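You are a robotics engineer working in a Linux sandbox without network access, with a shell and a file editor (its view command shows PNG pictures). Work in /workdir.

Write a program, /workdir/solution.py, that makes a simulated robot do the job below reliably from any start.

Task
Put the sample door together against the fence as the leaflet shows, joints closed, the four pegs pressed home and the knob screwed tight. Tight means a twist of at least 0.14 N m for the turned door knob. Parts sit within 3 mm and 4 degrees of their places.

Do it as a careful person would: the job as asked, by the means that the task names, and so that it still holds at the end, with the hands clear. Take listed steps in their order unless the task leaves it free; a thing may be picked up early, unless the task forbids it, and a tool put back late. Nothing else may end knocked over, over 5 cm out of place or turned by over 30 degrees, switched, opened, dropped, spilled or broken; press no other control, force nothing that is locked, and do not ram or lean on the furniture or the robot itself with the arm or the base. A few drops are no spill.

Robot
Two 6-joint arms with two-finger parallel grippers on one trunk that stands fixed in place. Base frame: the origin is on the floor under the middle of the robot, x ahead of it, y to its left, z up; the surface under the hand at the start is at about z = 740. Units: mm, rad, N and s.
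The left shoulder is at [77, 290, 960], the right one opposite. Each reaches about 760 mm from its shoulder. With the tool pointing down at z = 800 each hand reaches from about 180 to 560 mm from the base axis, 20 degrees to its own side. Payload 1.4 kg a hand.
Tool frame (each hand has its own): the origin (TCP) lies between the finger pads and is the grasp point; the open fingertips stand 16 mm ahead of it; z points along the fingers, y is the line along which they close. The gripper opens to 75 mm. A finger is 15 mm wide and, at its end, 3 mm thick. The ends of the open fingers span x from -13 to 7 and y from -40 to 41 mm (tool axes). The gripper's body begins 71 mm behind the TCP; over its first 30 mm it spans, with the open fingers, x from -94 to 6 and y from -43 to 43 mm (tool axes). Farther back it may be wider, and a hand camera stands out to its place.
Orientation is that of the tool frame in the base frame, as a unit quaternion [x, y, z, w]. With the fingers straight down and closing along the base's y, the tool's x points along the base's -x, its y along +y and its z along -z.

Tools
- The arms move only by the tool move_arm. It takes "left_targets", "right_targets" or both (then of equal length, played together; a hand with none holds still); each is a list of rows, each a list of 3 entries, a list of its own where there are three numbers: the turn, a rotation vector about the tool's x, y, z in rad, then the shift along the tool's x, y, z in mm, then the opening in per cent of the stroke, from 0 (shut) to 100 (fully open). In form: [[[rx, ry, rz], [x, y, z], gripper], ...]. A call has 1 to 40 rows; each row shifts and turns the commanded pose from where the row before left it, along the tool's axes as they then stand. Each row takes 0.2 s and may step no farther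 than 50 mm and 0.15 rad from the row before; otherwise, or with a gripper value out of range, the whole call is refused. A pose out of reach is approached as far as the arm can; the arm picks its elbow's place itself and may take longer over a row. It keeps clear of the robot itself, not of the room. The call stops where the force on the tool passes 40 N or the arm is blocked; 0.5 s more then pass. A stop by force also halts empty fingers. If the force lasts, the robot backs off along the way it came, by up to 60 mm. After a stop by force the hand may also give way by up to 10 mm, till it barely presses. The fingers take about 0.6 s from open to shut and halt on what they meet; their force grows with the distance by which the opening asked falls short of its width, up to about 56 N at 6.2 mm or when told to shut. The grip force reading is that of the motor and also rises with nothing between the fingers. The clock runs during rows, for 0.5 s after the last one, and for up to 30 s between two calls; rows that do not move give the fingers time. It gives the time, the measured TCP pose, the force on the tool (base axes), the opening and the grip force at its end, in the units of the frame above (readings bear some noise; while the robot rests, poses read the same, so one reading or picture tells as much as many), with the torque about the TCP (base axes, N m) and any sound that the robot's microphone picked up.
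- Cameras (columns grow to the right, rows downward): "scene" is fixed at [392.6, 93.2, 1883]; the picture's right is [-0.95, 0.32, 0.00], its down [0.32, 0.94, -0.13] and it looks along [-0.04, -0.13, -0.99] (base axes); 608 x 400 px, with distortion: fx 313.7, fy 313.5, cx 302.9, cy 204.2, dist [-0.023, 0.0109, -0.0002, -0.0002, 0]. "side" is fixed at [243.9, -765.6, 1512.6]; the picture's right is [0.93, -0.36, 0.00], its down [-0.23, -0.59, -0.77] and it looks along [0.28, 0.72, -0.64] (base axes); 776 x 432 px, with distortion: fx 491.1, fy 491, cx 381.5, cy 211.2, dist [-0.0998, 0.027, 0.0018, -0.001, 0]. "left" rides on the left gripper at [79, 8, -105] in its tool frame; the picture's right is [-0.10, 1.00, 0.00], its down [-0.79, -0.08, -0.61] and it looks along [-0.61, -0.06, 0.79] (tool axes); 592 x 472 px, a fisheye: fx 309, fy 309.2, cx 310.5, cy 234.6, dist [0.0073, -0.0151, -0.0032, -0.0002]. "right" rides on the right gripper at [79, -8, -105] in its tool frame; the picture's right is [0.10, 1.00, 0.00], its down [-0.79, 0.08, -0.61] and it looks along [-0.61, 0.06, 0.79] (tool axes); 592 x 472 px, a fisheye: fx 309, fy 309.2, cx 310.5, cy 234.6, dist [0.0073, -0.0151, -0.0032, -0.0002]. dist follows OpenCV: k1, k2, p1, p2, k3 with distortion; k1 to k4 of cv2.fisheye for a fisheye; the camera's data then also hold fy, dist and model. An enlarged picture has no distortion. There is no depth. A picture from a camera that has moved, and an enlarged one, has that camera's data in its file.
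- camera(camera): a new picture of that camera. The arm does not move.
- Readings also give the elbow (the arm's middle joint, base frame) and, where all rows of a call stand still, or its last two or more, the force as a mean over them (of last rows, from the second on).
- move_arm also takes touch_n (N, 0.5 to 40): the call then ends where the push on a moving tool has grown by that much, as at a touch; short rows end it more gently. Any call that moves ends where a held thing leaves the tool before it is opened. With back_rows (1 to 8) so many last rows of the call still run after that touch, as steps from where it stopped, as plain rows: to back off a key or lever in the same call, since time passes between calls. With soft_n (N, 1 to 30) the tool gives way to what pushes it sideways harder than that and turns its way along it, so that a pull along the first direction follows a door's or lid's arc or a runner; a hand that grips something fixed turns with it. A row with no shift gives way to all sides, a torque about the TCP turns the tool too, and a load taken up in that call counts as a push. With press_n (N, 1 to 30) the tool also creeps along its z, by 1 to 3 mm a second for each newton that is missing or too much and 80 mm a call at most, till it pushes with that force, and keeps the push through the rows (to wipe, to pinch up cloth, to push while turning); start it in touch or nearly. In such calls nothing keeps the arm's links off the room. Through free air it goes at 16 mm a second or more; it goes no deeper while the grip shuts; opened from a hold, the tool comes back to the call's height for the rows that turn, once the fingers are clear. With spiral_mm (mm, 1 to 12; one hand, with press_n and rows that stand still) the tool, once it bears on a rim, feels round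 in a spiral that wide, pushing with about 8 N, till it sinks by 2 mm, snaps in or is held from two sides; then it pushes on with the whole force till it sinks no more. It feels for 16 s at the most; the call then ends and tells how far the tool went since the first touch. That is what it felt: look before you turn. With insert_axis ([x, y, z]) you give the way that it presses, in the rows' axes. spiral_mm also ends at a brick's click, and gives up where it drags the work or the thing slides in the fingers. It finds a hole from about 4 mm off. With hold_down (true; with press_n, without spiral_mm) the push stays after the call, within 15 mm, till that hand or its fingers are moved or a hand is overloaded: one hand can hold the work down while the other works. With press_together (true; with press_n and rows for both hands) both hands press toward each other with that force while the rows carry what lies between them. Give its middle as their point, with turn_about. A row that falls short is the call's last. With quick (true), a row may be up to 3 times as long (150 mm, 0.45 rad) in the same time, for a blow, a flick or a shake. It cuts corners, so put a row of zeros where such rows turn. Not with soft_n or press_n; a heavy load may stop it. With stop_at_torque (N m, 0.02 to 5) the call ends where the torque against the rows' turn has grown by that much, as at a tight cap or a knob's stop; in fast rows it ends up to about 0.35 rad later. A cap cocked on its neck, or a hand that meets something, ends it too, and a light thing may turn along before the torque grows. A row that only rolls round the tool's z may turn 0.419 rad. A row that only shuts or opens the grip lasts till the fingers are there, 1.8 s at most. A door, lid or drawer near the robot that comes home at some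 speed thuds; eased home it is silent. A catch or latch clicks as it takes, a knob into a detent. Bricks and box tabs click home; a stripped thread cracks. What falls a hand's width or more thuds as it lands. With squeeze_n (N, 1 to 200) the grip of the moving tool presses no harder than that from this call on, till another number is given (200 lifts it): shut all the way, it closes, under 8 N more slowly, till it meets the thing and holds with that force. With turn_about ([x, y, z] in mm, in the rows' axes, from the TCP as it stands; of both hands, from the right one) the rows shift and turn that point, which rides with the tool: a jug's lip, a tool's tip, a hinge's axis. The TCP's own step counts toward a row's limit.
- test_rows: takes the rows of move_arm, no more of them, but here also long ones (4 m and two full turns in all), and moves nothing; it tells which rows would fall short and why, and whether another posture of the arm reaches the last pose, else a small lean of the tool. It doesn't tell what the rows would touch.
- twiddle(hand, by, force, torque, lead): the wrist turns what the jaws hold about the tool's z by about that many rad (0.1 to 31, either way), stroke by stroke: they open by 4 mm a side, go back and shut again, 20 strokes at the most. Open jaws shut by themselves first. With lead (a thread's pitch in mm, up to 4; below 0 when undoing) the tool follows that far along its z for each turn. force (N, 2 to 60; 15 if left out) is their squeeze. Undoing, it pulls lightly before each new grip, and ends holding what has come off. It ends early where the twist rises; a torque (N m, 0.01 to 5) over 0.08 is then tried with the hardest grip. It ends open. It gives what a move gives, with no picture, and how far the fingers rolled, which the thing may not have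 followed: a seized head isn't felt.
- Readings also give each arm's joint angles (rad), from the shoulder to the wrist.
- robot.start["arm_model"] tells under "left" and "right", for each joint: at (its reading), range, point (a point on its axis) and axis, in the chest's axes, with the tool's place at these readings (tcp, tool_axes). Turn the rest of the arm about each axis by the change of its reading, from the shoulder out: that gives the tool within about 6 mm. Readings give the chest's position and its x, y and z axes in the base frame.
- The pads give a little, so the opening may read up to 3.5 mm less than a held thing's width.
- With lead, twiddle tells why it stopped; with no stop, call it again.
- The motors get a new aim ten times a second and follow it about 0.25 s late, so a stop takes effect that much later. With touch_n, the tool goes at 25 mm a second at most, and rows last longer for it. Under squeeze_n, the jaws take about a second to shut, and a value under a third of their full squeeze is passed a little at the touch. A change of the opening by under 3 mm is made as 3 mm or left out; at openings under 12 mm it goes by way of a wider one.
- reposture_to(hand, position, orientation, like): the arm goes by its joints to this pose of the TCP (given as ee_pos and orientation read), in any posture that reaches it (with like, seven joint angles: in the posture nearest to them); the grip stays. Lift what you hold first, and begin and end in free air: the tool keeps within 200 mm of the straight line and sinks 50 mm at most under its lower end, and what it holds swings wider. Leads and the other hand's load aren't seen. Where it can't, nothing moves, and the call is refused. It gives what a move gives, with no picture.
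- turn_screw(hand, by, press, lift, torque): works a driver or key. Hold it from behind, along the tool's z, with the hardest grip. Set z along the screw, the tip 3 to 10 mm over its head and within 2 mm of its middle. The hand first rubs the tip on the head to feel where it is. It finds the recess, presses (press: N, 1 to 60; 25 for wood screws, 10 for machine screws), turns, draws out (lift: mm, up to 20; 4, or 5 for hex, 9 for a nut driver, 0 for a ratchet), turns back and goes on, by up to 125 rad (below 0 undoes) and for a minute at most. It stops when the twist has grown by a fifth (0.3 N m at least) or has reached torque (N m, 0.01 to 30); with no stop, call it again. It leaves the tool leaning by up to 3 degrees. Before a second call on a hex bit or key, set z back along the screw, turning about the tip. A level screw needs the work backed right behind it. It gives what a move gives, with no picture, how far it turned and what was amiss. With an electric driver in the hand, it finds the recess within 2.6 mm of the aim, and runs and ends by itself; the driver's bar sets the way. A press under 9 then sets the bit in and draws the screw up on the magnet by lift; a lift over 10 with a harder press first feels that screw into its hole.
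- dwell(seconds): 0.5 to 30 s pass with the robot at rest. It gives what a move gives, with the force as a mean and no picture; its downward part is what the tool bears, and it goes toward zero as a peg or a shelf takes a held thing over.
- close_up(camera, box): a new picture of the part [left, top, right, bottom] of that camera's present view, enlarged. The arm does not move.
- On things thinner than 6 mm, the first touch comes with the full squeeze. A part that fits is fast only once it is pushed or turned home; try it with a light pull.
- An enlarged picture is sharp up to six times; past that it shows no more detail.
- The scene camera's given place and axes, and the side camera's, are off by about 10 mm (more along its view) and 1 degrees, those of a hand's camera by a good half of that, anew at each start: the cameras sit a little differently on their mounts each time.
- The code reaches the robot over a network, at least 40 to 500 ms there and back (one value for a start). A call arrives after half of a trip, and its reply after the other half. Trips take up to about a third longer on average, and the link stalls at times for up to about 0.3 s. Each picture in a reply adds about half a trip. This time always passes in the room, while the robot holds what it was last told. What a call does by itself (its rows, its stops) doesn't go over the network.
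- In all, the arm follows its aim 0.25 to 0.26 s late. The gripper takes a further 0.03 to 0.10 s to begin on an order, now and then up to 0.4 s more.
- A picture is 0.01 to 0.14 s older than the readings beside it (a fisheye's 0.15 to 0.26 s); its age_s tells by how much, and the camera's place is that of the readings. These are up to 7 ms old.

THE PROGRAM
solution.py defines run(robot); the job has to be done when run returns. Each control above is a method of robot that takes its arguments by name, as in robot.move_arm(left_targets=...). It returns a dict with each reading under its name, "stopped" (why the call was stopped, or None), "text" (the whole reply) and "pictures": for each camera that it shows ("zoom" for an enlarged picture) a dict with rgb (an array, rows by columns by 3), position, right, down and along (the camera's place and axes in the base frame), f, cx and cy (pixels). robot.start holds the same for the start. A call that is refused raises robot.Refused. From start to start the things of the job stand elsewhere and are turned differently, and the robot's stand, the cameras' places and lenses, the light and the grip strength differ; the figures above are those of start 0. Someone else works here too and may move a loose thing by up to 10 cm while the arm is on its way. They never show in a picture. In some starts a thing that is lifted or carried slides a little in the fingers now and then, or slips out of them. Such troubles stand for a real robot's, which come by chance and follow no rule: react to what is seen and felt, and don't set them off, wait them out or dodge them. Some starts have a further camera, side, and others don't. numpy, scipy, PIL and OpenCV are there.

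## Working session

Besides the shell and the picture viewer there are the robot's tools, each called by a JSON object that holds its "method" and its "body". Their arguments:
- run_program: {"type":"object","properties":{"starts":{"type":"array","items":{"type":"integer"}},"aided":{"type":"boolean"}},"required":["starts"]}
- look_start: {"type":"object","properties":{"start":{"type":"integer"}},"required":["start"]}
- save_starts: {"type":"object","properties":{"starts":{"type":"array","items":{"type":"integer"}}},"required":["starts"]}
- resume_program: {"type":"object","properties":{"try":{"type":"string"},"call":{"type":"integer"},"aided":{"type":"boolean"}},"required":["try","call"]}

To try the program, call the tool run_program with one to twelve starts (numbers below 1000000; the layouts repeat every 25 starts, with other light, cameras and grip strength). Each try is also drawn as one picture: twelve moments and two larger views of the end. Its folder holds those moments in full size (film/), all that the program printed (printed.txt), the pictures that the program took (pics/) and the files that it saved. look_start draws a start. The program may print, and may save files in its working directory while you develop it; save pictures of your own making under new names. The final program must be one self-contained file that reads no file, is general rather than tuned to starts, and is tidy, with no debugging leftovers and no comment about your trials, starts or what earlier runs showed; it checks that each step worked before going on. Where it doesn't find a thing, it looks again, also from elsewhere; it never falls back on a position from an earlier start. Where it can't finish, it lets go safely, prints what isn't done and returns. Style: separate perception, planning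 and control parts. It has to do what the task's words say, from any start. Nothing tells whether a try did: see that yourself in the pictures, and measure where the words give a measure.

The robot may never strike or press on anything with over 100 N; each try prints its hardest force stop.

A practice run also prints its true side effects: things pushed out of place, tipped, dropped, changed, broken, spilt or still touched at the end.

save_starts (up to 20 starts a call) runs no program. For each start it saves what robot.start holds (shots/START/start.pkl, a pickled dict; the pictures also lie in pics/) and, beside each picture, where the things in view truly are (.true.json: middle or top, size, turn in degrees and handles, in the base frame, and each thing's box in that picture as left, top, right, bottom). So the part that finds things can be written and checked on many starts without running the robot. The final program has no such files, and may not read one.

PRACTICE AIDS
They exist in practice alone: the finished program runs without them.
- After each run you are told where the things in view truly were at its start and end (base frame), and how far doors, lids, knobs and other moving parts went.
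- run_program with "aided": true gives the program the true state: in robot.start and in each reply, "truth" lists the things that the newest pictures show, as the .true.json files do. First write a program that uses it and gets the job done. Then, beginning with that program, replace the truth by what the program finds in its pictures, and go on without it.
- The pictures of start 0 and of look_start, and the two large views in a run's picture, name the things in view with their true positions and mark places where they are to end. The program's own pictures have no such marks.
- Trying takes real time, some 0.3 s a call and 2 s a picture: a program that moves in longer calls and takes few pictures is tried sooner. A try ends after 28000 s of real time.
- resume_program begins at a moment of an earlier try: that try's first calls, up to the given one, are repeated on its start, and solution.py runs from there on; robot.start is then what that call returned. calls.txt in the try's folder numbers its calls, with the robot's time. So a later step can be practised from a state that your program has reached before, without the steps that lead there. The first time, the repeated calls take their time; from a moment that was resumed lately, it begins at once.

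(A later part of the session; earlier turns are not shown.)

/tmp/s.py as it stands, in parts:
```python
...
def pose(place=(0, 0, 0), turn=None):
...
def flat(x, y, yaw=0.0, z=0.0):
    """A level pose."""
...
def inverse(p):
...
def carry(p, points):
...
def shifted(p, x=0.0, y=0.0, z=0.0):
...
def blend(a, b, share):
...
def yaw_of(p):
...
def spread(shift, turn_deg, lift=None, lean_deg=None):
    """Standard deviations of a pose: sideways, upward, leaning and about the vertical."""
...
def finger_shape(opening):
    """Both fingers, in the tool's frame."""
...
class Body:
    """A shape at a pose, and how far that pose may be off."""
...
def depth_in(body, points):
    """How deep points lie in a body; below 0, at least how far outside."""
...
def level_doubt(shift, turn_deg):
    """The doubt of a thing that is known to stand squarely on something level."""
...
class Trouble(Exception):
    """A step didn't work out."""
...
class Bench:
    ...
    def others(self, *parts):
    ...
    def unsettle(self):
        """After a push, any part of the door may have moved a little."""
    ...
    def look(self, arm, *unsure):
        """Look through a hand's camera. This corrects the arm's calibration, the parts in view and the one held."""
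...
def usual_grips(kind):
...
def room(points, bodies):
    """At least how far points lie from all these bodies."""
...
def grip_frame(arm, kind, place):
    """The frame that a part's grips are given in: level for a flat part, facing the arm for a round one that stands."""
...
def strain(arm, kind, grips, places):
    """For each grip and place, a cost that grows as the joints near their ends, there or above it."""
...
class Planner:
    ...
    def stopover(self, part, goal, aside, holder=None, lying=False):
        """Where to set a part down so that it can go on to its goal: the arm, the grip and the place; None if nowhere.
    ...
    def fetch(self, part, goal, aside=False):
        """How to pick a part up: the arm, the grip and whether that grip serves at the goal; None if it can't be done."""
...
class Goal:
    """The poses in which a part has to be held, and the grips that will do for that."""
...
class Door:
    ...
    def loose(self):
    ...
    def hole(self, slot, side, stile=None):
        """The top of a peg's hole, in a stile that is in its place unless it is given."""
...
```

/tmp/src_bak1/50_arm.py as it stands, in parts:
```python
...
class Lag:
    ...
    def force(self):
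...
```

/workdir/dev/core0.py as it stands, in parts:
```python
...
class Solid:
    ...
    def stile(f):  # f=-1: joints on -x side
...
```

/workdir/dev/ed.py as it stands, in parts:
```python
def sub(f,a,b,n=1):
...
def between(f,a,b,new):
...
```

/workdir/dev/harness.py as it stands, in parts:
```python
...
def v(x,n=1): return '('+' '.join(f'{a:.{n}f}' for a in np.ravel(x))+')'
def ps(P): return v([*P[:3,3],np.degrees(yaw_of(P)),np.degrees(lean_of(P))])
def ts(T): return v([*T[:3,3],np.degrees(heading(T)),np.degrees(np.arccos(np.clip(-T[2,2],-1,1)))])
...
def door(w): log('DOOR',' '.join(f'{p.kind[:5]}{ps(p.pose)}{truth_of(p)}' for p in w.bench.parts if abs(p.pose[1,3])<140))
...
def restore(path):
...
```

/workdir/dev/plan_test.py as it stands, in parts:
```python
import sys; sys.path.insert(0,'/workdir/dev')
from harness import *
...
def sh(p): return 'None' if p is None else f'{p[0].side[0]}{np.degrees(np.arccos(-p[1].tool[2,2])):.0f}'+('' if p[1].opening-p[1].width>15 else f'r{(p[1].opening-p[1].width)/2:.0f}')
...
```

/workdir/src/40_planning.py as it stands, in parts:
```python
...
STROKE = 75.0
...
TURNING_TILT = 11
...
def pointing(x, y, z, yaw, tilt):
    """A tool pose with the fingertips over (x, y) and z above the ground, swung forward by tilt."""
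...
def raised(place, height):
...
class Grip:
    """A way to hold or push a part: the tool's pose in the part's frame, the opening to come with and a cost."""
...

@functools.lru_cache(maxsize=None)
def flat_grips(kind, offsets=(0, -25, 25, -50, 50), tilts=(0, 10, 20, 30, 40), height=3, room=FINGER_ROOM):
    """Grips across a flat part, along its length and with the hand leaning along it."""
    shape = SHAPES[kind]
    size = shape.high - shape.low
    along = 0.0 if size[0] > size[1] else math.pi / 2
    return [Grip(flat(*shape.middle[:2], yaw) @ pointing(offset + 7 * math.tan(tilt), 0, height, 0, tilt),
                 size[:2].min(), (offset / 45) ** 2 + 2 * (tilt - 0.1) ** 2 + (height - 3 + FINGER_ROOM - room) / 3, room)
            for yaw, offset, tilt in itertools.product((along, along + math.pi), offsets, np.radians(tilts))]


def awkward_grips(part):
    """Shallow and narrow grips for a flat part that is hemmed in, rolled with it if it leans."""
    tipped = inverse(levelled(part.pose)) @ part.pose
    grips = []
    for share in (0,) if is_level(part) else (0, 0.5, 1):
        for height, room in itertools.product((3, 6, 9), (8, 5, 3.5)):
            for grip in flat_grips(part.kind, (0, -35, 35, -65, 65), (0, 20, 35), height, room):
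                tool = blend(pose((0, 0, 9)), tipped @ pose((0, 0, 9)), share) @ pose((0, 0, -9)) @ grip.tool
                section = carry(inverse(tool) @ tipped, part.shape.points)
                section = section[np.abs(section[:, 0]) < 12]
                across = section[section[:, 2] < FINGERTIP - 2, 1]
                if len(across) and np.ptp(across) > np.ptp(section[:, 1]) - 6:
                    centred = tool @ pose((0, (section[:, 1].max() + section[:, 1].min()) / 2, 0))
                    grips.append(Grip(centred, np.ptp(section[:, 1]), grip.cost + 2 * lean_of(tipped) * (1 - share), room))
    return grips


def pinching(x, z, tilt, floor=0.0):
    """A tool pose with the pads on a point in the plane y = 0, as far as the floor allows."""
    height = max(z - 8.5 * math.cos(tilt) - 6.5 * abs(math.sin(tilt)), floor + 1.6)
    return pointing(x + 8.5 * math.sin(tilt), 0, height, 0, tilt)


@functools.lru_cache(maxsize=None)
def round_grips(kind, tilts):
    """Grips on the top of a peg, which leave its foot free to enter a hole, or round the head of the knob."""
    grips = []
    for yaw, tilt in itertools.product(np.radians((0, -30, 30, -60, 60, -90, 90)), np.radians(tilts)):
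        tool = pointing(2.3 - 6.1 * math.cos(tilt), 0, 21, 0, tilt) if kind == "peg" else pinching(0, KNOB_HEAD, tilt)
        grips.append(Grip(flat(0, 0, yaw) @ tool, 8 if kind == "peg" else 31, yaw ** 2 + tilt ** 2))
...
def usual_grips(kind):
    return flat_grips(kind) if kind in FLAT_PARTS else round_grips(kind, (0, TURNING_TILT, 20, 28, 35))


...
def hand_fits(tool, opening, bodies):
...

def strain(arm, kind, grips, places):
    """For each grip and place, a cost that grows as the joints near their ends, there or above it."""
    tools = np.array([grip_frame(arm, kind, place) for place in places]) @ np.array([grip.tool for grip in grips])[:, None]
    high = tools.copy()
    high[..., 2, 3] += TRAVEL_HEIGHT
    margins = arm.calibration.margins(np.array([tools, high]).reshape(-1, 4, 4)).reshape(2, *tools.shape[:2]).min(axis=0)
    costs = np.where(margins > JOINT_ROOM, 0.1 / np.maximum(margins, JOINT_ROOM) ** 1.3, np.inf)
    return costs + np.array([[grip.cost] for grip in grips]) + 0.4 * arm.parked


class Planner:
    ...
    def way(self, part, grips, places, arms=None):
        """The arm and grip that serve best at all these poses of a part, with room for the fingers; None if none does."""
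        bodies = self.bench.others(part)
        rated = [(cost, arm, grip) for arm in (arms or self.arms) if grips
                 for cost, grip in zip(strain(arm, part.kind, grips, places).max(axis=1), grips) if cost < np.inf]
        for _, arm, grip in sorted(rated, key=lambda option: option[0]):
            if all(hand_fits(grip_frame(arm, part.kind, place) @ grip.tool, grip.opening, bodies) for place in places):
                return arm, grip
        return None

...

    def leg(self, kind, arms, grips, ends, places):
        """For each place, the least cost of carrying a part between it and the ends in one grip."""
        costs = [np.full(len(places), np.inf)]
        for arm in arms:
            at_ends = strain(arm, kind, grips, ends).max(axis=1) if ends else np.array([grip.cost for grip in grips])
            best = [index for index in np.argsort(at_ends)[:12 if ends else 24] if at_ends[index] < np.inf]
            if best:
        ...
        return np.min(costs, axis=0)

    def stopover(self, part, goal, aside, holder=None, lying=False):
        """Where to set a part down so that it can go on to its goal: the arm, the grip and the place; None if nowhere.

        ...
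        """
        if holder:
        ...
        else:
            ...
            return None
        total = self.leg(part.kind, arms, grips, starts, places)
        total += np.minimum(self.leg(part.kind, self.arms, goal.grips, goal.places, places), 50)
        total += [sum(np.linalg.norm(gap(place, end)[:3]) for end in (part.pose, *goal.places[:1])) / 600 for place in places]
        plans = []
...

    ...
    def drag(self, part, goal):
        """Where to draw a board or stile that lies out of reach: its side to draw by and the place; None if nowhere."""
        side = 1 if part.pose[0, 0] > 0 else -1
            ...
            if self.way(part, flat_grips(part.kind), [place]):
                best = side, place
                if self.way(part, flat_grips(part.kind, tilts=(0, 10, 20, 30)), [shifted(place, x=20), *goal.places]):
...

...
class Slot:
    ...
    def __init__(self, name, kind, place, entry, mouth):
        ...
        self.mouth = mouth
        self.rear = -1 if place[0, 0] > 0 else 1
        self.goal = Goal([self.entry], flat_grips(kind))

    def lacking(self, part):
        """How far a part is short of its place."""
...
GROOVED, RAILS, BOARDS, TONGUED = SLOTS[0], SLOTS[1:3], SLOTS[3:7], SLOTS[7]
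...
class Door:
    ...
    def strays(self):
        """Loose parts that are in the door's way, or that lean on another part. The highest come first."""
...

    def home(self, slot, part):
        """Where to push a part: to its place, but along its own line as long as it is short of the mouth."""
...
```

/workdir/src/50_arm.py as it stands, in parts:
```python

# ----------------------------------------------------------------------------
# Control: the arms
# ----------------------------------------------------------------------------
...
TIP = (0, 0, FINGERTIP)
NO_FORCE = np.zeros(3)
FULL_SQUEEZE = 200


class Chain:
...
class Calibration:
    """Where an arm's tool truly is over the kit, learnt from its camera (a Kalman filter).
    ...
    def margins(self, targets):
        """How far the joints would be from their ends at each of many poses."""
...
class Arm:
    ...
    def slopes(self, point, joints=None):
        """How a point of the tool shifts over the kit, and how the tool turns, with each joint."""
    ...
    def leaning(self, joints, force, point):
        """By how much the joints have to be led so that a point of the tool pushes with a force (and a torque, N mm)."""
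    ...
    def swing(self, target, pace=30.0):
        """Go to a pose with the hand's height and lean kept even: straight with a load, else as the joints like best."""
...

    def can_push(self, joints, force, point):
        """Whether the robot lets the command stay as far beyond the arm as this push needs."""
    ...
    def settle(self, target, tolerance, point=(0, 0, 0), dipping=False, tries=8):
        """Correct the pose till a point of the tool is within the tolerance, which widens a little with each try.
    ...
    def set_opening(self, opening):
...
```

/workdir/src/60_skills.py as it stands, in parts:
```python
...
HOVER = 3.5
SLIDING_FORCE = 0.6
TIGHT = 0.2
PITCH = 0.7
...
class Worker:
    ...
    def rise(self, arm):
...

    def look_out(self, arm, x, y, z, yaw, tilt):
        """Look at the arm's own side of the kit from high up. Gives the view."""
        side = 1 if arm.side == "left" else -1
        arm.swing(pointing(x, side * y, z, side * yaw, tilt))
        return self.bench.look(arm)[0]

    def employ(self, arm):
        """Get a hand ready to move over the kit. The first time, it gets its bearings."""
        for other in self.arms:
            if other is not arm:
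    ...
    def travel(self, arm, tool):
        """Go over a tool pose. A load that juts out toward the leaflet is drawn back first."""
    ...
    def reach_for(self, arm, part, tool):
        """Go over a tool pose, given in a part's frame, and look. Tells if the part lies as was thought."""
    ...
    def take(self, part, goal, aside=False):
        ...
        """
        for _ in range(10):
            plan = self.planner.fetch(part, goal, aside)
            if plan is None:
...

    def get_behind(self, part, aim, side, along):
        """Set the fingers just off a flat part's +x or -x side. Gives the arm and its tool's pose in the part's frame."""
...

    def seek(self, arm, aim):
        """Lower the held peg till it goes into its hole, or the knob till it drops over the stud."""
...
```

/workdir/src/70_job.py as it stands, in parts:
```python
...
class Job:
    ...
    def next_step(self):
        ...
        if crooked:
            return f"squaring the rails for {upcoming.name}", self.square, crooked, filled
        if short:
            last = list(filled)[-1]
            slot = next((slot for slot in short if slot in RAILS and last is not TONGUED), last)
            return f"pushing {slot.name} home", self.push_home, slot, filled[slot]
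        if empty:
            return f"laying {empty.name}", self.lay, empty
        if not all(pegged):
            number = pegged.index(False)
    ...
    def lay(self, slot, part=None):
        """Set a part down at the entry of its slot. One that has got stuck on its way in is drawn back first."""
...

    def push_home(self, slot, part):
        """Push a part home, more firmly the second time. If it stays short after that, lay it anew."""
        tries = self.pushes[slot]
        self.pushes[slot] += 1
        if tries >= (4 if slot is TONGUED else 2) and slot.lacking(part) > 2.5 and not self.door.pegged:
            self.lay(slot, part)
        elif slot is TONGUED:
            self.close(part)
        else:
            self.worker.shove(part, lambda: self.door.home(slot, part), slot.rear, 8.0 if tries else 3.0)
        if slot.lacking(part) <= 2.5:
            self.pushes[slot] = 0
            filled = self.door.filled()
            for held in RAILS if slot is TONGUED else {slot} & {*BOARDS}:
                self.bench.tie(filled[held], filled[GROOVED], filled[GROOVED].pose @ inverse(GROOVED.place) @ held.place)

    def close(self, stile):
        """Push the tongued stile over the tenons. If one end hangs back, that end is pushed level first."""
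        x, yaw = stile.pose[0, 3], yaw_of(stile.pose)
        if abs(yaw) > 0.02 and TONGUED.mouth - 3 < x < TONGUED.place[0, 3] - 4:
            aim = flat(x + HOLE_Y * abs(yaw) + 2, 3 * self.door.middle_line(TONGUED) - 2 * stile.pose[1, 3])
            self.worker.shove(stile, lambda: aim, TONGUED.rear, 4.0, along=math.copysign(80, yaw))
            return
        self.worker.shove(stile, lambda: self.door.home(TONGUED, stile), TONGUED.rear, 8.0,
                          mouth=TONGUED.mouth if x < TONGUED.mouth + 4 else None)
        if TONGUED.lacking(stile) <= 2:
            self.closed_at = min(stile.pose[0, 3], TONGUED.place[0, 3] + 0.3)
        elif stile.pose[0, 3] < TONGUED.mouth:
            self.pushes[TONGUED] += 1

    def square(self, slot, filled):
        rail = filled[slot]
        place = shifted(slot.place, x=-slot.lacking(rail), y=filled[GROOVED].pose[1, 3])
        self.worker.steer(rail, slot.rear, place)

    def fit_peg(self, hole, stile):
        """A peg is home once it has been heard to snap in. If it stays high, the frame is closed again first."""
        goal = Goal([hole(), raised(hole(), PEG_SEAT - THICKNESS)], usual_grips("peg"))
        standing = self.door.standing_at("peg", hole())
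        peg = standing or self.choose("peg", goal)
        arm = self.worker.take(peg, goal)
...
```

```bash
cd /workdir; cp -r src /workdir/dev/src_039; cat > /tmp/e.py <<'E'
import sys; sys.path.insert(0,'/workdir/dev')
from ed import *
P,A,S,J='src/40_planning.py','src/50_arm.py','src/60_skills.py','src/70_job.py'
sub(P,'round_grips(kind, (0, TURNING_TILT, 20, 28, 35))','round_grips(kind, (0, TURNING_TILT, 20, 28, 35, 41, 47))')
between(P,'@functools.lru_cache(maxsize=None)\ndef pushers','# ----------------------------------------------------------------------------\n# Planning: which hand','''@functools.lru_cache(maxsize=None)
def pushers(kind, face, along=0):
    """Ways to set the fingers against the side of a flat part that faces along (x, y), so far along that side.

    They are wide open on a long side that faces along x, nearly shut on a rail's tenon and shut on a side toward y.
    """
    part = Body(kind, np.eye(4))
    if face[1]:
        spot, opening, yaws, tilts = (along, 0), 0.0, (0, 180), (10, 20, 30, 40, 47)
    elif kind == "rail":
        spot, opening, yaws, tilts = (0, 1), 12.0, (0, 180), (28, 35, 42)
    else:
        spot, opening, yaws, tilts = (0, along), STROKE, (0, 180), (15, 20, 25, 32, 40, 47)
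    outward = np.array([*face, 0.0])
    grips = []
    for yaw, tilt in itertools.product(np.radians(yaws), np.radians(tilts)):
        ahead = 12 * math.tan(tilt) * math.cos(yaw) * abs(face[1])
        tool = shifted(pointing(spot[0] + ahead, spot[1], 4.5, yaw, tilt), *outward * (part.shape.high + 30))
        fingers = carry(tool, finger_shape(opening).points)
        fingers = fingers[fingers[:, 2] < THICKNESS]
        way = next(way for way in np.arange(0, 60, 0.2) if depth_in(part, fingers - way * outward).max() > 0)
        grips.append(Grip(shifted(tool, *-way * outward), opening, 3 * (tilt - 0.55 + 0.3 * abs(face[1])) ** 2, room=0))
    return grips


@functools.lru_cache(maxsize=None)
def tenon_grips(end):
    """Ways to take the tenon at a rail's +x or -x end between the fingertips."""
    return [Grip(pointing(end * 91, 1, 4, math.pi * (end > 0), tilt), 24, 3 * (tilt - 0.45) ** 2, room=13)
            for tilt in np.radians((20, 27, 35))]


@functools.lru_cache(maxsize=None)
def shoulder_grips(end):
    """Ways to take a rail across, close to the shoulder at its +x or -x end."""
    return [Grip(pointing(end * 60, 0, 4, math.pi * (end < 0), tilt), 37, 3 * (tilt - 0.3) ** 2)
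            for tilt in np.radians((10, 20, 30, 40, 47))]


''')
sub(P,'''        """Where to draw a board or stile that lies out of reach: its side to draw by and the place; None if nowhere."""''',
 '''        """Where to draw a board or stile that lies out of reach: the face to draw by and the place; None if nowhere."""''')
sub(P,'best = side, place','best = (side, 0), place')

sub(A,'''    def can_push(self''','''    def drive(self, start, end, direction, limit, tolerance):
        """Push something along with the fingertips, from one pose of the tool to another, till they are that close to it.

        The push grows as the hand is held back, up to a limit. The hand is led back to its line as it strays.
        """
        length = gap(start @ pose(TIP), end @ pose(TIP))[:3] @ direction
        push, lead = 0.0, np.zeros(3)
        for _ in range(40):
            left = self.error(end, TIP)[:3] @ direction
            if left < tolerance or push > limit:
                break
            rest = max(left - PUSHING_PACE, 0.3 * left - tolerance, 0)
            target = blend(end, start, min(rest / max(length, 1e-6), 1))
            target = shifted(target, *direction * (left - rest - self.error(target, TIP)[:3] @ direction))
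            self.line(shifted(target, *lead), 5, push * direction)
            error = self.error(target, TIP)[:3]
            give = direction @ self.slopes(TIP)[:3] @ self.leaning(self.joints, direction, TIP)
            push += 0.7 * (error @ direction) / give
            lead = np.clip(lead + 0.5 * (error - direction * (error @ direction)), -5, 5)

    def can_push(self''')
sub(A,'FULL_SQUEEZE = 200\n','FULL_SQUEEZE = 200\nPUSHING_PACE = 18.0\n')

between(S,'    def look_out(self','    def employ','''    def look_out(self, arm, x, y, z, yaw, tilt):
        """Look at the arm's own side of the kit from high up, or from as near to there as is easy. Gives the view."""
        side = 1 if arm.side == "left" else -1
        tools = np.array([pointing(x - 15 * step, side * (y + 10 * step), z, side * yaw, tilt + 0.05 * abs(step))
                          for step in (0, 1, -1, 2, -2, 3, -3, 4, 5)])
        arm.swing(tools[np.argmax(np.minimum(arm.calibration.margins(tools), 0.2))])
        return self.bench.look(arm)[0]

''')
sub(S,'''        for _ in range(10):
            plan = self.planner.fetch''','''        for _ in range(8):
            plan = self.planner.fetch''')
between(S,'    def get_behind(self','    def seek(self','''    def get_behind(self, part, aim, face, along):
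        """Set the fingers just off a face of a flat part. Gives the arm and its tool's pose in the part's frame."""
        back = flat(*np.multiply(face, 6))
        for _ in range(3):
            way = self.planner.way(part, pushers(part.kind, face, along), [part.pose @ back, aim()])
            if way is None:
                raise Trouble(f"no hand can push the {part.kind}")
            arm, grip = way
            if self.reach_for(arm, part, back @ grip.tool):
                arm.set_opening(grip.opening)
                start = part.pose @ back
                arm.line(start @ grip.tool, pace=6)
                arm.settle(start @ grip.tool, spread(1.2, 1, 1.3, 1.5), TIP)
                error = arm.error(start @ grip.tool, TIP)[:3] @ start[:3, :2]
                return arm, shifted(grip.tool, *-error * np.abs(face[::-1]))
        raise Trouble(f"the {part.kind} doesn't stay where it is seen")

    def push_along(self, arm, part, tool, place, face, limit, tolerance):
        """Push a part toward a place, with the tool at a pose in its frame, and note how far it should have got."""
        start, direction = part.pose, -place[:3, :2] @ face
        arm.drive(start @ tool, place @ tool, direction, limit, tolerance)
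        whole = gap(start, place)[:3] @ direction
        done = max(whole - arm.error(place @ tool, TIP)[:3] @ direction, 0)
        part.pose, part.doubt = blend(start, place, min(done / max(whole, 0.5), 1.2)), level_doubt(2.5, 2)
        self.bench.unsettle()

    def back_off(self, arm, part, face):
        arm.line(shifted(arm.tool, *part.pose[:3, :3] @ (6 * face[0], 6 * face[1], 4)), force=NO_FORCE)
        self.rise(arm)
        self.bench.look(arm, part)

    def guide(self, arm, part, aim, tool, face, mouth):
        """Push a stile up to the tips of both tenons and over them, looking after each step. Tells if it went on well."""
        for x in (mouth - 4, mouth + 3, mouth + 7):
            if part.pose[0, 3] < mouth and abs(aim()[1, 3] - part.pose[1, 3]) > 1.5 * ON_LINE:
                return False
            if part.pose[0, 3] < x - 1.5:
                self.push_along(arm, part, tool, flat(x, part.pose[1, 3]), face, 3, 0.8)
                self.bench.look(arm, part)
                if part.pose[0, 3] < x - 2.5 and x > mouth or abs(yaw_of(part.pose)) > 0.025:
                    return False
        return True

    def shove(self, part, aim, face, force=0.0, along=0, mouth=None):
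        """Slide a flat part over the mat to its aim, with the fingers against a face, and press it there with a force."""
        arm, tool = self.get_behind(part, aim, face, along)
        if mouth is None or self.guide(arm, part, aim, tool, face, mouth):
            place = aim()
            self.push_along(arm, part, tool, place, face, max(force, SLIDING_FORCE), 1.5)
            direction = -place[:3, :2] @ face
            if force and arm.error(place @ tool, TIP)[:3] @ direction < 4:
                arm.line(shifted(place @ tool, *direction), 5, force * direction)
        self.back_off(arm, part, face)

    def inch(self, part, aim, face, along=0):
        """Push a flat part by a few millimetres, bit by bit, till it is seen to be at its aim."""
        arm, tool = self.get_behind(part, aim, face, along)
        direction = -part.pose[:3, :2] @ face
        for _ in range(5):
            self.bench.look(arm, part)
            left = gap(part.pose, aim())[:3] @ direction
            if left < 0.5:
                break
            touching = arm.error(part.pose @ tool, TIP)[:3] @ direction < 0.5
            contact = inverse(part.pose) @ arm.tool if touching else tool
            self.push_along(arm, part, contact, shifted(part.pose, *direction * left), face, SLIDING_FORCE, 0.5)
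        self.back_off(arm, part, face)

    def steer(self, rail, grips, place):
        """Set one end of a rail sideways to where a pose has it, by shutting the fingers round that end."""
        way = self.planner.way(rail, grips, [place])
        if way is None:
            raise Trouble("no hand can reach the end of the rail")
        arm, grip = way
        self.travel(arm, place @ grip.tool)
        arm.set_opening(grip.opening)
        arm.line(place @ grip.tool, pace=6)
        self.bench.look(arm)
        arm.settle(place @ grip.tool, np.r_[2, 0.5, spread(0, 1.5, 1.5, 2)[2:]], TIP)
        arm.set_opening(grip.width - 0.5)
        arm.set_opening(grip.opening)
        self.bench.unsettle()
        self.rise(arm)
        self.bench.look(arm, rail)

''')
sub(S,'SLIDING_FORCE = 0.6\n','SLIDING_FORCE = 6.0\nON_LINE = 0.8\n')

sub(P,'''        self.rear = -1 if place[0, 0] > 0 else 1
''','''        self.rear = -1 if place[0, 0] > 0 else 1
        self.rear_face = (self.rear, 0)
''')
between(J,'        if short:\n','        if empty:\n','''        if short:
            last = list(filled)[-1]
            slot = next((slot for slot in short if slot in RAILS and last is not TONGUED), last)
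            return f"pushing {slot.name} home", self.push_home, slot, filled[slot]
        if not empty and abs(filled[TONGUED].pose[1, 3]) > (1.2 if self.tight else 2.5):
            return "squaring the door", self.shift, filled[TONGUED], lambda: 0.0
''')
between(J,'    def push_home(self','    def fit_peg(self','''    def push_home(self, slot, part):
        """Push a part home, more firmly each time. A rail that is caught at its mortise is set straight first.

        A part that stays short after all that is laid anew.
        """
        tries = self.pushes[slot]
        self.pushes[slot] += 1
        inside = part.pose[0, 3] > slot.mouth + 12
        if tries >= (5 if inside or slot is TONGUED else 3) and slot.lacking(part) > 2.5 and not self.door.pegged:
            self.lay(slot, part)
        elif slot is TONGUED:
            self.close(part, tries)
        else:
            if tries and slot in RAILS and not inside:
                place = self.door.straight(slot, part) @ flat(0, -0.7 * tries)
                self.worker.steer(part, shoulder_grips(-slot.rear), place)
            hanging = math.copysign(55, yaw_of(part.pose)) if slot in BOARDS and abs(yaw_of(part.pose)) > 0.045 else 0
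            self.worker.shove(part, lambda: self.door.home(slot, part), slot.rear_face, min(3 + 4 * tries, 12), hanging)
        if slot.lacking(part) <= 2.5:
            self.pushes[slot] = 0
            filled = self.door.filled()
            for held in RAILS if slot is TONGUED else {slot} & {*BOARDS}:
                self.bench.tie(filled[held], filled[GROOVED], filled[GROOVED].pose @ inverse(GROOVED.place) @ held.place)

    def close(self, stile, tries):
        """Line the tongued stile up and push it over the tenons. If one end hangs back, that end is pushed level first."""
        x, yaw = stile.pose[0, 3], yaw_of(stile.pose)
        line = functools.partial(self.door.middle_line, TONGUED)
        if x < TONGUED.mouth + 4 and abs(line() - stile.pose[1, 3]) > ON_LINE / (2 if tries else 1):
            self.shift(stile, line)
        x, yaw = stile.pose[0, 3], yaw_of(stile.pose)
        if abs(yaw) > 0.02 and TONGUED.mouth - 3 < x < TONGUED.place[0, 3] - 4:
            aim = flat(x + HOLE_Y * abs(yaw) + 2, stile.pose[1, 3])
            self.worker.shove(stile, lambda: aim, TONGUED.rear_face, 4.0, math.copysign(80, yaw))
            return
        self.worker.shove(stile, lambda: self.door.home(TONGUED, stile), TONGUED.rear_face, 8.0,
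                          mouth=TONGUED.mouth if x < TONGUED.mouth + 4 else None)
        if TONGUED.lacking(stile) <= 2:
            self.closed_at = min(stile.pose[0, 3], TONGUED.place[0, 3] + 0.3)

    def shift(self, stile, line):
        """Push the tongued stile by one of its ends till its middle lies on a line."""
        face = (0, 1 if stile.pose[1, 3] > line() else -1)
        self.worker.inch(stile, lambda: shifted(stile.pose, y=line() - stile.pose[1, 3]), face)

    def square(self, slot, rail):
        self.worker.steer(rail, tenon_grips(slot.rear), self.door.straight(slot, rail))

''')
sub(J,'''        x, yaw = stile.pose[0, 3], yaw_of(stile.pose)
        line = functools.partial(self.door.middle_line, TONGUED)
        if x < TONGUED.mouth + 4 and''','''        line = functools.partial(self.door.middle_line, TONGUED)
        if stile.pose[0, 3] < TONGUED.mouth + 4 and''')
sub(J,'self.square, crooked, filled\n','self.square, crooked, filled[crooked]\n')
sub(P,'''    def home(self, slot, part):''','''    def straight(self, slot, rail):
        """A rail's pose if it lay square to its mortise, as far in as it is."""
        return shifted(slot.place, x=-slot.lacking(rail), y=self.filled()[GROOVED].pose[1, 3])

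    def home(self, slot, part):''')
E
python3 /tmp/e.py; cat dev/lib.py | head -30; cat dev/plan_test.py | head -60
```

```text
"""dev: load all src files into one namespace"""
import glob as _g
for _f in sorted(_g.glob('/workdir/src/*.py')): exec(compile(open(_f).read(),_f,'exec'))
import pickle,json,sys,time
np.set_printoptions(precision=2,suppress=True,linewidth=200)
KINDS={'tongued stile':'tongued stile','grooved stile':'grooved stile','tenoned rail':'rail','tongued board':'board','walnut peg':'peg','turned door knob':'knob'}
def truth_things(s):
    T={}
    for f in _g.glob(f'/workdir/shots/{s%25}/pics/*.true.json'):
        for t in json.load(open(f))['things']: T[(t['name'],tuple(t['centre']))]=t
    return list(T.values())
def truth_world(things,K=None):
    if K is None:
        k=[t for t in things if 'kit' in t['name']][0]['centre']; K=flat(k[0],k[1],0,757)
    B=[Body('kit',np.eye(4))]
    for t in things:
        if t['name'] not in KINDS: continue
        kind=KINDS[t['name']]; sh=SHAPES[kind]; c=carry(inverse(K),t['centre'])
        yaw=np.radians(t['yaw']+(-90 if kind=='tongued stile' else 90)); R=rotation((0,0,yaw))
        if t['tilt']>2: R=rotation((0,-np.radians(t['tilt']),0))@R
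        P=pose(c-R@sh.middle,R)
        if t['tilt']<=2: P[2,3]=t['foot_top_z'][0]-757
        B.append(Body(kind,P))
    return K,B
def start_of(s): return pickle.load(open(f'/workdir/shots/{s}/start.pkl','rb'))
def draw(view,bodies,scale=1,wanted=None):
    wanted=wanted or [b for b in bodies if b.kind!='palm']
    e=Edges(view,bodies,wanted); P=e.points(bodies); g,off,there=e.match(view,P,2)
    im=cv2.resize(np.clip(view.rgb[...,::-1],0,255).astype(np.uint8),None,fx=scale,fy=scale,interpolation=cv2.INTER_CUBIC)
    for u,o,t in zip(view.pixels(P),off,there):
import sys; sys.path.insert(0,'/workdir/dev')
from harness import *
class R: pass
def sh(p): return 'None' if p is None else f'{p[0].side[0]}{np.degrees(np.arccos(-p[1].tool[2,2])):.0f}'+('' if p[1].opening-p[1].width>15 else f'r{(p[1].opening-p[1].width)/2:.0f}')
for s in map(int,sys.argv[1:]) if len(sys.argv)>1 else range(25):
    r=R(); r.start=start_of(s); j=Job(r); w=j.worker; K,B=truth_world(truth_things(s)); out=''
    for a in w.arms: a.calibration=Calibration(a.chain,K)
    for b in B[1:]:
        b.doubt=level_doubt(1,1)
        if lean_of(b.pose)>.03:
            o=resting(b.kind,*b.middle[:2],yaw_of(b.pose),B[:1]); b.pose,b.doubt=o.pose,spread(4,3,4,9)
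        if b.kind=='grooved stile': b.pose=flat(112,0)
    w.bench.parts=B[1:]; t=time.time()
    def fetch(p,goal,aside=False):
        global out
        for _ in range(4):
            pl=w.planner.fetch(p,goal,aside)
            if pl is None:
                d=w.planner.drag(p,goal) if p.kind in('board','tongued stile') else None
                if d is None: out+='[FAIL]'; return
                out+='D'+sh(w.planner.way(p,pushers(p.kind,d[0]),[p.pose@flat(6*d[0],0),d[1]]))+'>'; p.pose=d[1]; continue
            out+=sh(pl)
            if pl[2]: return
            a=pl[0]; a.hold=clamped(p.kind,inverse(grip_frame(a,p.kind,p.pose)@pl[1].tool)@(p.pose if p.kind in FLAT_PARTS else grip_frame(a,p.kind,p.pose))); a.opening=pl[1].width
            a.held=p; so=w.planner.parking(a,goal,aside); a.held=None
            if not so: out+='[NOSTOP]'; return
            p.pose,p.doubt=so[2],level_doubt(1,1); out+='S'+v([*p.pose[:2,3],yaw_of(p.pose)*57.3],0)
            if aside: return
        out+='[LOOP]'
    for _ in range(30):
        st=j.next_step()
        if st is None: break
        name,m,*a=st; out+=' '
        if m==j.clear: out+='C:'; fetch(a[0],Goal([],usual_grips(a[0].kind)),True)
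        elif m==j.lay and not any(q.kind==a[0].kind for q in j.door.loose()): w.bench.parts.append(Body(a[0].kind,a[0].entry,level_doubt(1,1))); out+='?'
        elif m==j.fit_knob and not w.bench.of_kind('knob'): break
        elif m==j.fit_peg and not any(q.kind=='peg' for q in j.door.loose()): w.bench.parts.append(Body('peg',flat(5,-375,0,2),level_doubt(1,1)))
        elif m==j.lay:
            p=j.choose(a[0].kind,a[0].goal); out+=p.kind[0].upper()+':'; fetch(p,a[0].goal); p.pose,p.doubt=a[0].entry,level_doubt(1,1)
        elif m==j.push_home:
            sl,p=a; out+='p'+sh(w.planner.way(p,pushers(p.kind,sl.rear),[p.pose@flat(6*sl.rear,0),sl.place]))[:4]; p.pose=sl.place
            if sl is TONGUED: j.closed_at=-70
            if sl is BOARDS[3]: out+=' sq'+''.join(sh(w.planner.way(j.door.filled()[q],tenon_grips(q.rear),[q.place]))[:3] for q in RAILS)
        elif m==j.fit_peg:
            h=a[0](); g=Goal([h,raised(h,-16)],usual_grips('peg')); p=j.choose('peg',g); out+='P:'; fetch(p,g); p.pose=raised(h,-16); w.bench.built_in.add(p)
        elif m==j.fit_knob:
            h=a[0](); g=Goal([raised(h,-8)],round_grips("knob",(TURNING_TILT,))); p=j.choose('knob',g); out+='K:'; fetch(p,g); p.pose=raised(h,-11); w.bench.built_in.add(p); j.tight=True; out+=" sweep "+v([np.degrees(np.subtract(*w.planner.sweep(a,p.pose,g.grips[0].tool))) for a in w.arms],0)
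        else: out+=name; break
    print(s,v(K[:2,3],0),out,'%.0fs'%(time.time()-t),flush=True)
```

```bash
cd /workdir; cat > /tmp/e.py <<'E'
import sys; sys.path.insert(0,'/workdir/dev')
from ed import *
P,A,S,J='src/40_planning.py','src/50_arm.py','src/60_skills.py','src/70_job.py'
between(A,'    def drive(self','    def can_push','''    def drive(self, start, end, direction, limit, tolerance, force):
        """Push something along with the fingertips, from one pose of the tool till they are close to another.

        The push grows as the hand is held back, up to a limit, and the hand is led back to its line as it strays.
        With a force, the push ends that much firmer.
        """
        length = gap(start @ pose(TIP), end @ pose(TIP))[:3] @ direction
        push, lead = 0.0, np.zeros(3)
        for _ in range(40):
            left = self.error(end, TIP)[:3] @ direction
            if left < tolerance or push > limit:
                break
            rest = max(left - PUSHING_PACE, 0.3 * left - tolerance, 0)
            target = shifted(blend(end, start, min(rest / max(length, 0.01), 1)), *direction * min(length - rest, 0))
            self.line(shifted(target, *lead), 5, push * direction)
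            error = self.error(target, TIP)[:3]
            give = direction @ self.slopes(TIP)[:3] @ self.leaning(self.joints, direction, TIP)
            push += 0.7 * (error @ direction) / give
            lead = np.clip(lead + 0.5 * (error - direction * (error @ direction)), -5, 5)
        if force and left < tolerance + 2:
            self.line(shifted(end, *(lead + direction)), 5, (np.clip(push, 0, 3) + force) * direction)

''')
sub(S,'''    def push_along(self, arm, part, tool, place, face, limit, tolerance):''','''    def push_along(self, arm, part, tool, place, face, limit, tolerance, force=0.0):''')
sub(S,'arm.drive(start @ tool, place @ tool, direction, limit, tolerance)','arm.drive(start @ tool, place @ tool, direction, limit, tolerance, force)')
sub(S,'''            place = aim()
            self.push_along(arm, part, tool, place, face, max(force, SLIDING_FORCE), 1.5)
            direction = -place[:3, :2] @ face
            if force and arm.error(place @ tool, TIP)[:3] @ direction < 4:
                arm.line(shifted(place @ tool, *direction), 5, force * direction)
''','''            self.push_along(arm, part, tool, aim(), face, max(force, SLIDING_FORCE), 3.5, force)
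''')
T='dev/plan_test.py'
sub(T,"for a in w.arms: a.calibration=Calibration(a.chain,K)","D=float(os.environ.get('D',0))\n    for a in w.arms: a.calibration=Calibration(a.chain,shifted(K,D,-D*(1 if a.side=='left' else -1),-abs(D)))")
sub(T,"[p.pose@flat(6*d[0],0),d[1]]","[p.pose@flat(6*d[0][0],0),d[1]]")
sub(T,"pushers(p.kind,sl.rear)","pushers(p.kind,sl.rear_face)")
sub(T,"            if sl is TONGUED: j.closed_at=-70\n","""            if sl is TONGUED:
                j.closed_at=-70; out+=' side'+''.join(sh(w.planner.way(p,pushers(p.kind,(0,q)),[flat(x,0)@flat(0,6*q),flat(x,-3*q)]))[:4] for q in (-1,1) for x in (-110,-97,-70))
            if sl in RAILS: out+=' fr'+sh(w.planner.way(p,shoulder_grips(-sl.rear),[shifted(sl.place,x=-20)]))[:4]
""")
sub(T,"p.pose=raised(h,-16); w.bench.built_in.add(p)","w.bench.tie(p,a[1],raised(h,-16))")
E
python3 /tmp/e.py; nproc; (D=10 python3 dev/plan_test.py 0 1 2 3 4 5 6 7 8 9 10 11 12 > /tmp/p1 2>&1 &  D=10 python3 dev/plan_test.py 13 14 15 16 17 18 19 20 21 22 23 24 > /tmp/p2 2>&1; wait); cat /tmp/p1 /tmp/p2 | grep -E "None|FAIL|NOSTOP|LOOP|Error|Trace" | cut -c1-500; head -3 /tmp/p1 | cut -c1-500
```

```text
2
7 (510 -80)  R:r20 pr28r frr20 R:r20S(-60 60 90)l20 pl28r frl40 B:l20 pr32r B:l20 pr25r B:l20 pr25r B:Dl40r0>l20 pr25r sqr27l27 T:r0 pr25r sider10rr10rr20rl10rl20rl20r P:r35 P:r20S(20 -240 0)r11S(0 -210 0)r11S(0 -210 0)r11S(0 -210 0)[LOOP] P:r28 P:r35 K:r11 sweep (0 220) 16s
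8 (510 -80)  C:r19S(-120 0 0) C:l20S(-120 270 0) R:r20 pr28r frr20 R:r20S(-60 60 90)l20 pr28r frl40 B:l20 pr32r B:l20 pr25r B:l20 pr25r B:Dl40r0>l20 pr25r sqr27l27 T:r0 pl25r sider10rr10rr20rl10rl20rl20r P:r35 P:r20S(20 -240 0)r11S(0 -210 0)r11S(0 -210 0)r11S(0 -210 0)[LOOP] P:r28 P:r35 K:r11 sweep (0 220) 23s
17 (510 -80)  R:r20 pr28r frr20 R:r20S(-60 60 90)l20 pl28r frl40 B:l20 pr32r B:l20 pr25r B:l20 pr25r B:Dl40r0>l20 pr25r sqr27l27 T:r0 pr25r sider10rr10rr20rl10rl20rl20r P:r35 P:r20S(20 -240 0)r11S(0 -210 0)r11S(0 -210 0)r11S(0 -210 0)[LOOP] P:r28 P:r35 K:r11 sweep (0 220) 17s
21 (510 -80)  R:r20 pr28r frr20 R:r20S(-60 60 90)l20 pl28r frl40 B:l20 pr32r B:l20 pr25r B:l20 pr25r B:Dl40r0>l20 pr25r sqr27l27 T:r0 pr25r sider10rr10rr20rl10rl20rl20r P:r35 P:r20S(20 -240 0)r11S(0 -210 0)r11S(0 -210 0)r11S(0 -210 0)[LOOP] P:r28 P:r35 K:r11 sweep (0 220) 19s
24 (510 -80)  R:r20 pr28r frr20 R:r20S(-60 60 90)l20 pr28r frl40 B:l20 pr32r B:l20 pr25r B:l20 pr25r B:Dl40r0>l20 pr25r sqr27l27 T:r0 pr25r sider10rr10rr20rl10rl20rl20r P:r35 P:r20S(20 -240 0)r11S(0 -210 0)r11S(0 -210 0)r11S(0 -210 0)[LOOP] P:r28 P:r35 K:r11 sweep (0 220) 19s
0 (460 20)  R:r10 pl28r frr20 R:r30S(-40 30 90)l10 pl28r frl20 B:l0 pl20r B:l0 pl15r B:l0 pr15r B:l35S(40 240 180)l0 pr15r sqr20l20 T:r10 pr15r sider10rr10rr10rl10rl10rl10r P:r28 P:r11S(-120 -90 0)l28 P:r20 P:r28 K:r11 sweep (220 220) 12s
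1 (460 20)  R:r10 pl28r frr20 R:r10S(-120 -30 90)l10 pl28r frl20 B:l0 pl20r B:l0 pl15r B:l35S(40 240 180)l0 pr15r B:l0S(-120 210 0)l10 pr15r sqr20l20 T:r10 pl15r sider10rr10rr10rl10rl10rl10r P:r28 P:r11S(-120 -90 0)l28 P:r20 P:r28 K:r11 sweep (220 220) 15s
2 (510 -30)  R:r20 pr28r frr30 R:r20S(-80 30 90)l20 pl28r frl30 B:l20 pr32r B:l10 pr25r B:l10 pr25r B:Dl40r0>l10 pr25r sqr27l27 T:r10 pl25r sider10rr10rr20rl10rl10rl20r P:r35 P:r20S(-120 -30 0)l41 P:r28 P:r35 K:r11 sweep (220 220) 9s
```

```bash
cd /workdir; cat > /tmp/a.py <<'E'
import sys; sys.path.insert(0,'/workdir/dev')
from harness import *
j=restore('039_start207/cp_419.pkl')
f=j.door.filled(); pl=j.worker.planner
h=j.door.hole(GROOVED,1,f[GROOVED]); goal=Goal([h,raised(h,-15)],usual_grips('peg'))
peg=[p for p in j.door.loose() if p.kind=='peg'][0]; print(ps(peg.pose))
gs=round_grips('peg',(35,41,47))[:3]
for arm in j.worker.arms:
  for g in gs:
    for p in (h,raised(h,-15),peg.pose,flat(0,-210),flat(60,-210),flat(100,-210),flat(100,210),flat(-120,0)):
        T=grip_frame(arm,'peg',p)@g.tool
        print(arm.side[0],ts(g.tool)[-6:],v(p[:3,3],0),'%.2f'%strain(arm,'peg',[g],[p])[0,0],'%.1f %.1f'%(room(carry(T,finger_shape(24.).points),j.bench.others(peg)),room(carry(T,HAND.points),j.bench.others(peg))),end=' | ')
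    print()
r=pl.fetch(peg,goal); print(r[0].side,ts(r[1].tool),r[2]); s=pl.stopover(peg,goal,False); print(ps(s[2]))
E
python3 /tmp/a.py
```

```text
(43.0 -375.2 2.0 -0.0 0.0)
l  35.0) (107 111 18) inf 15.0 15.0 | l  35.0) (107 111 3) inf 6.0 15.0 | l  35.0) (43 -375 2) inf 9.0 15.0 | l  35.0) (0 -210 0) inf 15.0 15.0 | l  35.0) (60 -210 0) inf 15.0 15.0 | l  35.0) (100 -210 0) inf 15.0 15.0 | l  35.0) (100 210 0) 0.97 15.0 15.0 | l  35.0) (-120 0 0) 0.95 15.0 15.0 | 
l  41.0) (107 111 18) 1.26 15.0 15.0 | l  41.0) (107 111 3) 1.22 6.0 15.0 | l  41.0) (43 -375 2) inf 9.0 15.0 | l  41.0) (0 -210 0) inf 15.0 15.0 | l  41.0) (60 -210 0) inf 15.0 15.0 | l  41.0) (100 -210 0) inf 15.0 15.0 | l  41.0) (100 210 0) 1.04 15.0 15.0 | l  41.0) (-120 0 0) 1.09 15.0 15.0 | 
l  47.0) (107 111 18) 1.25 15.0 15.0 | l  47.0) (107 111 3) 1.24 6.0 13.7 | l  47.0) (43 -375 2) inf 9.0 15.0 | l  47.0) (0 -210 0) inf 15.0 6.9 | l  47.0) (60 -210 0) inf 15.0 6.9 | l  47.0) (100 -210 0) inf 15.0 6.9 | l  47.0) (100 210 0) 1.17 15.0 15.0 | l  47.0) (-120 0 0) 1.25 15.0 15.0 | 
r  35.0) (107 111 18) inf 15.0 15.0 | r  35.0) (107 111 3) inf 6.0 15.0 | r  35.0) (43 -375 2) 0.46 9.0 15.0 | r  35.0) (0 -210 0) 0.47 15.0 15.0 | r  35.0) (60 -210 0) 0.45 15.0 15.0 | r  35.0) (100 -210 0) 0.48 15.0 15.0 | r  35.0) (100 210 0) inf 15.0 15.0 | r  35.0) (-120 0 0) 0.60 15.0 15.0 | 
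r  41.0) (107 111 18) 1.23 15.0 15.0 | r  41.0) (107 111 3) 1.06 6.0 15.0 | r  41.0) (43 -375 2) 0.59 9.0 15.0 | r  41.0) (0 -210 0) 0.63 15.0 15.0 | r  41.0) (60 -210 0) 0.59 15.0 15.0 | r  41.0) (100 -210 0) 0.60 15.0 15.0 | r  41.0) (100 210 0) inf 15.0 15.0 | r  41.0) (-120 0 0) 0.75 15.0 15.0 | 
r  47.0) (107 111 18) 0.90 15.0 15.0 | r  47.0) (107 111 3) 0.89 6.0 9.9 | r  47.0) (43 -375 2) 0.76 9.0 15.0 | r  47.0) (0 -210 0) 0.81 15.0 15.0 | r  47.0) (60 -210 0) 0.77 15.0 15.0 | r  47.0) (100 -210 0) 0.75 15.0 15.0 | r  47.0) (100 210 0) inf 15.0 7.0 | r  47.0) (-120 0 0) 0.93 15.0 15.0 | 
right (-12.8 0.0 37.3 -0.0 41.0) True
(60.0 -240.0 0.0 0.0 0.0)
```

```bash
cd /workdir; cat > /tmp/e.py <<'E'
import sys; sys.path.insert(0,'/workdir/dev')
from ed import *
P,A,S,J='src/40_planning.py','src/50_arm.py','src/60_skills.py','src/70_job.py'
sub(P,'20, 28, 35, 41, 47))','20, 28, 35, 40, 45))')
between(P,'    def leg(self','    def stopover','''    def leg(self, part, arms, grips, ends, places):
        """For each place, the least cost of carrying a part between it and the ends in one grip."""
        costs, bodies = [np.full(len(places), np.inf)], self.bench.others(part)
        for arm in arms:
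            at_ends = strain(arm, part.kind, grips, ends).max(axis=1) if ends else np.array([grip.cost for grip in grips])
            best = [index for index in np.argsort(at_ends)[:12 if ends else 24]
                    if at_ends[index] < np.inf and fits_at(arm, part.kind, grips[index], ends, bodies)]
            if best:
                chosen = [grips[index] for index in best]
                costs += list(np.maximum(strain(arm, part.kind, chosen, places), at_ends[best, None]))
        return np.min(costs, axis=0)

''')
sub(P,'''            if all(hand_fits(grip_frame(arm, part.kind, place) @ grip.tool, grip.opening, bodies) for place in places):
''','''            if fits_at(arm, part.kind, grip, places, bodies):
''')
sub(P,'''def strain(arm''','''def fits_at(arm, kind, grip, places, bodies):
    return all(hand_fits(grip_frame(arm, kind, place) @ grip.tool, grip.opening, bodies) for place in places)


def strain(arm''')
sub(P,'self.leg(part.kind, arms','self.leg(part, arms'); sub(P,'self.leg(part.kind, self.arms','self.leg(part, self.arms')
E
python3 /tmp/e.py; (D=10 python3 dev/plan_test.py 0 1 2 3 4 5 6 7 8 9 10 11 12 > /tmp/p1 2>&1 &  D=10 python3 dev/plan_test.py 13 14 15 16 17 18 19 20 21 22 23 24 > /tmp/p2 2>&1; wait); cat /tmp/p1 /tmp/p2 | grep -E "None|FAIL|NOSTOP|LOOP|Error|Trace" | cut -c1-500; grep -h "^7 " /tmp/p1 | cut -c1-500; cat /tmp/p1 /tmp/p2 | cut -d')' -f1 | tr '\n' ' '
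```

```text
7 (510 -80)  R:r20 pr28r frr20 R:r20S(-60 60 90)l20 pl28r frl40 B:l20 pr32r B:l20 pr25r B:l20 pr25r B:Dl40r0>l20 pr25r sqr27l27 T:r0 pr25r sider10rr10rr20rl10rl20rl20r P:r35 P:r45 P:r28 P:r35 K:r11 sweep (0 220) 5s
0 (460 20 1 (460 20 2 (510 -30 3 (510 20 4 (510 20 5 (460 -130 6 (460 -30 7 (510 -80 8 (510 -80 9 (510 -30 10 (510 -30 11 (460 -30 12 (510 70 13 (460 20 14 (510 -30 15 (510 20 16 (460 -30 17 (510 -80 18 (510 20 19 (510 -30 20 (460 -30 21 (510 -80 22 (510 20 23 (460 70 24 (510 -80 
```

```bash
cd /workdir; (D=-10 python3 dev/plan_test.py 0 1 2 3 4 5 6 7 8 9 10 11 12 > /tmp/p3 2>&1 &  D=-10 python3 dev/plan_test.py 13 14 15 16 17 18 19 20 21 22 23 24 > /tmp/p4 2>&1; wait); cat /tmp/p3 /tmp/p4 | grep -E "None|FAIL|NOSTOP|LOOP|Error|Trace" | cut -c1-500; grep -E "=====" runs/039_start217/log.txt | sed -n '13,16p'; grep -E "=====" runs/039_start210/log.txt | head -8;  grep -E "=====" runs/039_start112/log.txt | tail -4
```

```text
0 (460 20)  R:r10 pNone frr20 R:r20S(-40 30 90)l10 pNone frl20 B:l0 pl15r B:l0 pl15r B:l0 pl15r B:l0 pl15r sqr20l20 T:r10 pNone sidel10rr10rr10rl10rl10rl10r P:r28 P:r45 P:r11 P:r20 K:r11 sweep (220 220) 5s
1 (460 20)  R:r10 pNone frr20 R:r10S(-60 30 90)l10 pNone frl20 B:l0 pl15r B:l0 pl15r B:l0 pl15r B:l0S(-120 180 0)l10 pl15r sqr20l20 T:r10 pNone sidel10rr10rr10rl10rl10rl10r P:r28 P:r45 P:r11 P:r20 K:r11 sweep (220 220) 6s
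5 (460 -130)  R:r10 pNone frr20 R:r30 pNone frr20 B:l10 pr15r B:l10 pr15r B:l10 pr15r B:l20 pr15r sqr20l20 T:r0 pNone sider10rr10rr10rr10rr10rl10r P:r20 P:r28 P:r20 P:r28 K:r11 sweep (0 220) 1s
6 (460 -30)  C:l0S(-100 270 0) R:r10 pNone frr20 R:r10S(-60 30 90)l10 pNone frl20 B:l10 pr15r B:l10 pl15r B:l10 pl15r B:l10 pl15r sqr20l20 T:r0 pNone sider10rr10rr10rr10rl10rl10r P:r20 P:r40 P:r11 P:r20 K:r11 sweep (220 220) 5s
11 (460 -30)  R:r10 pNone frr20 R:r10S(-60 30 90)l10 pNone frl20 B:l10 pr15r B:l10 pl15r B:l10 pl15r B:l10 pl15r sqr20l20 T:r0 pNone sider10rr10rr10rr10rl10rl10r P:r20 P:r40 P:r11 P:r20 K:r11 sweep (220 220) 4s
13 (460 20)  R:r10 pNone frr20 R:r20S(-40 30 90)l10 pNone frl20 B:l0 pl15r B:l0 pl15r B:l0 pl15r B:l17S(-120 270 180)l0 pl15r sqr20l20 T:r0 pNone sidel10rr10rr10rl10rl10rl10r P:r28 P:r45 P:r11 P:r20 K:r11 sweep (220 220) 7s
16 (460 -30)  R:r10 pNone frr20 R:r20 pNone frl20 B:l0 pr15r B:l10 pl15r B:l10 pl15r B:l10 pl15r sqr20l20 T:r10 pNone sider10rr10rr10rr10rl10rl10r P:r20 P:r40 P:r11 P:r20 K:r11 sweep (220 220) 1s
20 (460 -30)  R:r10 pNone frr20 R:r10S(-60 30 90)l10 pNone frl20 B:l10 pr15r B:l10 pl15r B:l10 pl15r B:l10 pl15r sqr20l20 T:r0 pNone sider10rr10rr10rr10rl10rl10r P:r20 P:r40 P:r11 P:r20 K:r11 sweep (220 220) 4s
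23 (460 70)  R:r10 pNone frr20 R:r20S(-120 -30 90)l10 pNone frl20 B:l0 pl15r B:l0 pl15r B:l0 pl15r B:l0 pr15r sqr20l20 T:r10 pNone sidel10rl10rr10rl10rl10rl10r P:r28 P:r11S(-20 -150 0)l20 P:r11 P:r20S(-80 -150 0)l11 K:r11 sweep (220 220) 11s
[356] ===== squaring the rails for the tongued stile t=645 real=838
[367] ===== laying the tongued stile t=669 real=860
[389] ===== pushing the tongued stile home t=704 real=910
[411] ===== pushing the tongued stile home t=736 real=967
[36] ===== pushing the right rail home t=79 real=179
[46] ===== laying the left rail t=97 real=203
[101] ===== pushing the left rail home t=200 real=333
[112] ===== pushing the left rail home t=220 real=355
[122] ===== pushing the left rail home t=235 real=373
[146] ===== pushing the left rail home t=270 real=414
[156] ===== pushing the left rail home t=288 real=433
[165] ===== pushing the left rail home t=302 real=447
[693] ===== screwing the knob tight t=1302 real=1705
[826] ===== pushing the tongued stile home t=1660 real=2166
[835] ===== pushing the tongued stile home t=1683 real=2192
[847] ===== None t=1702 real=2213
```

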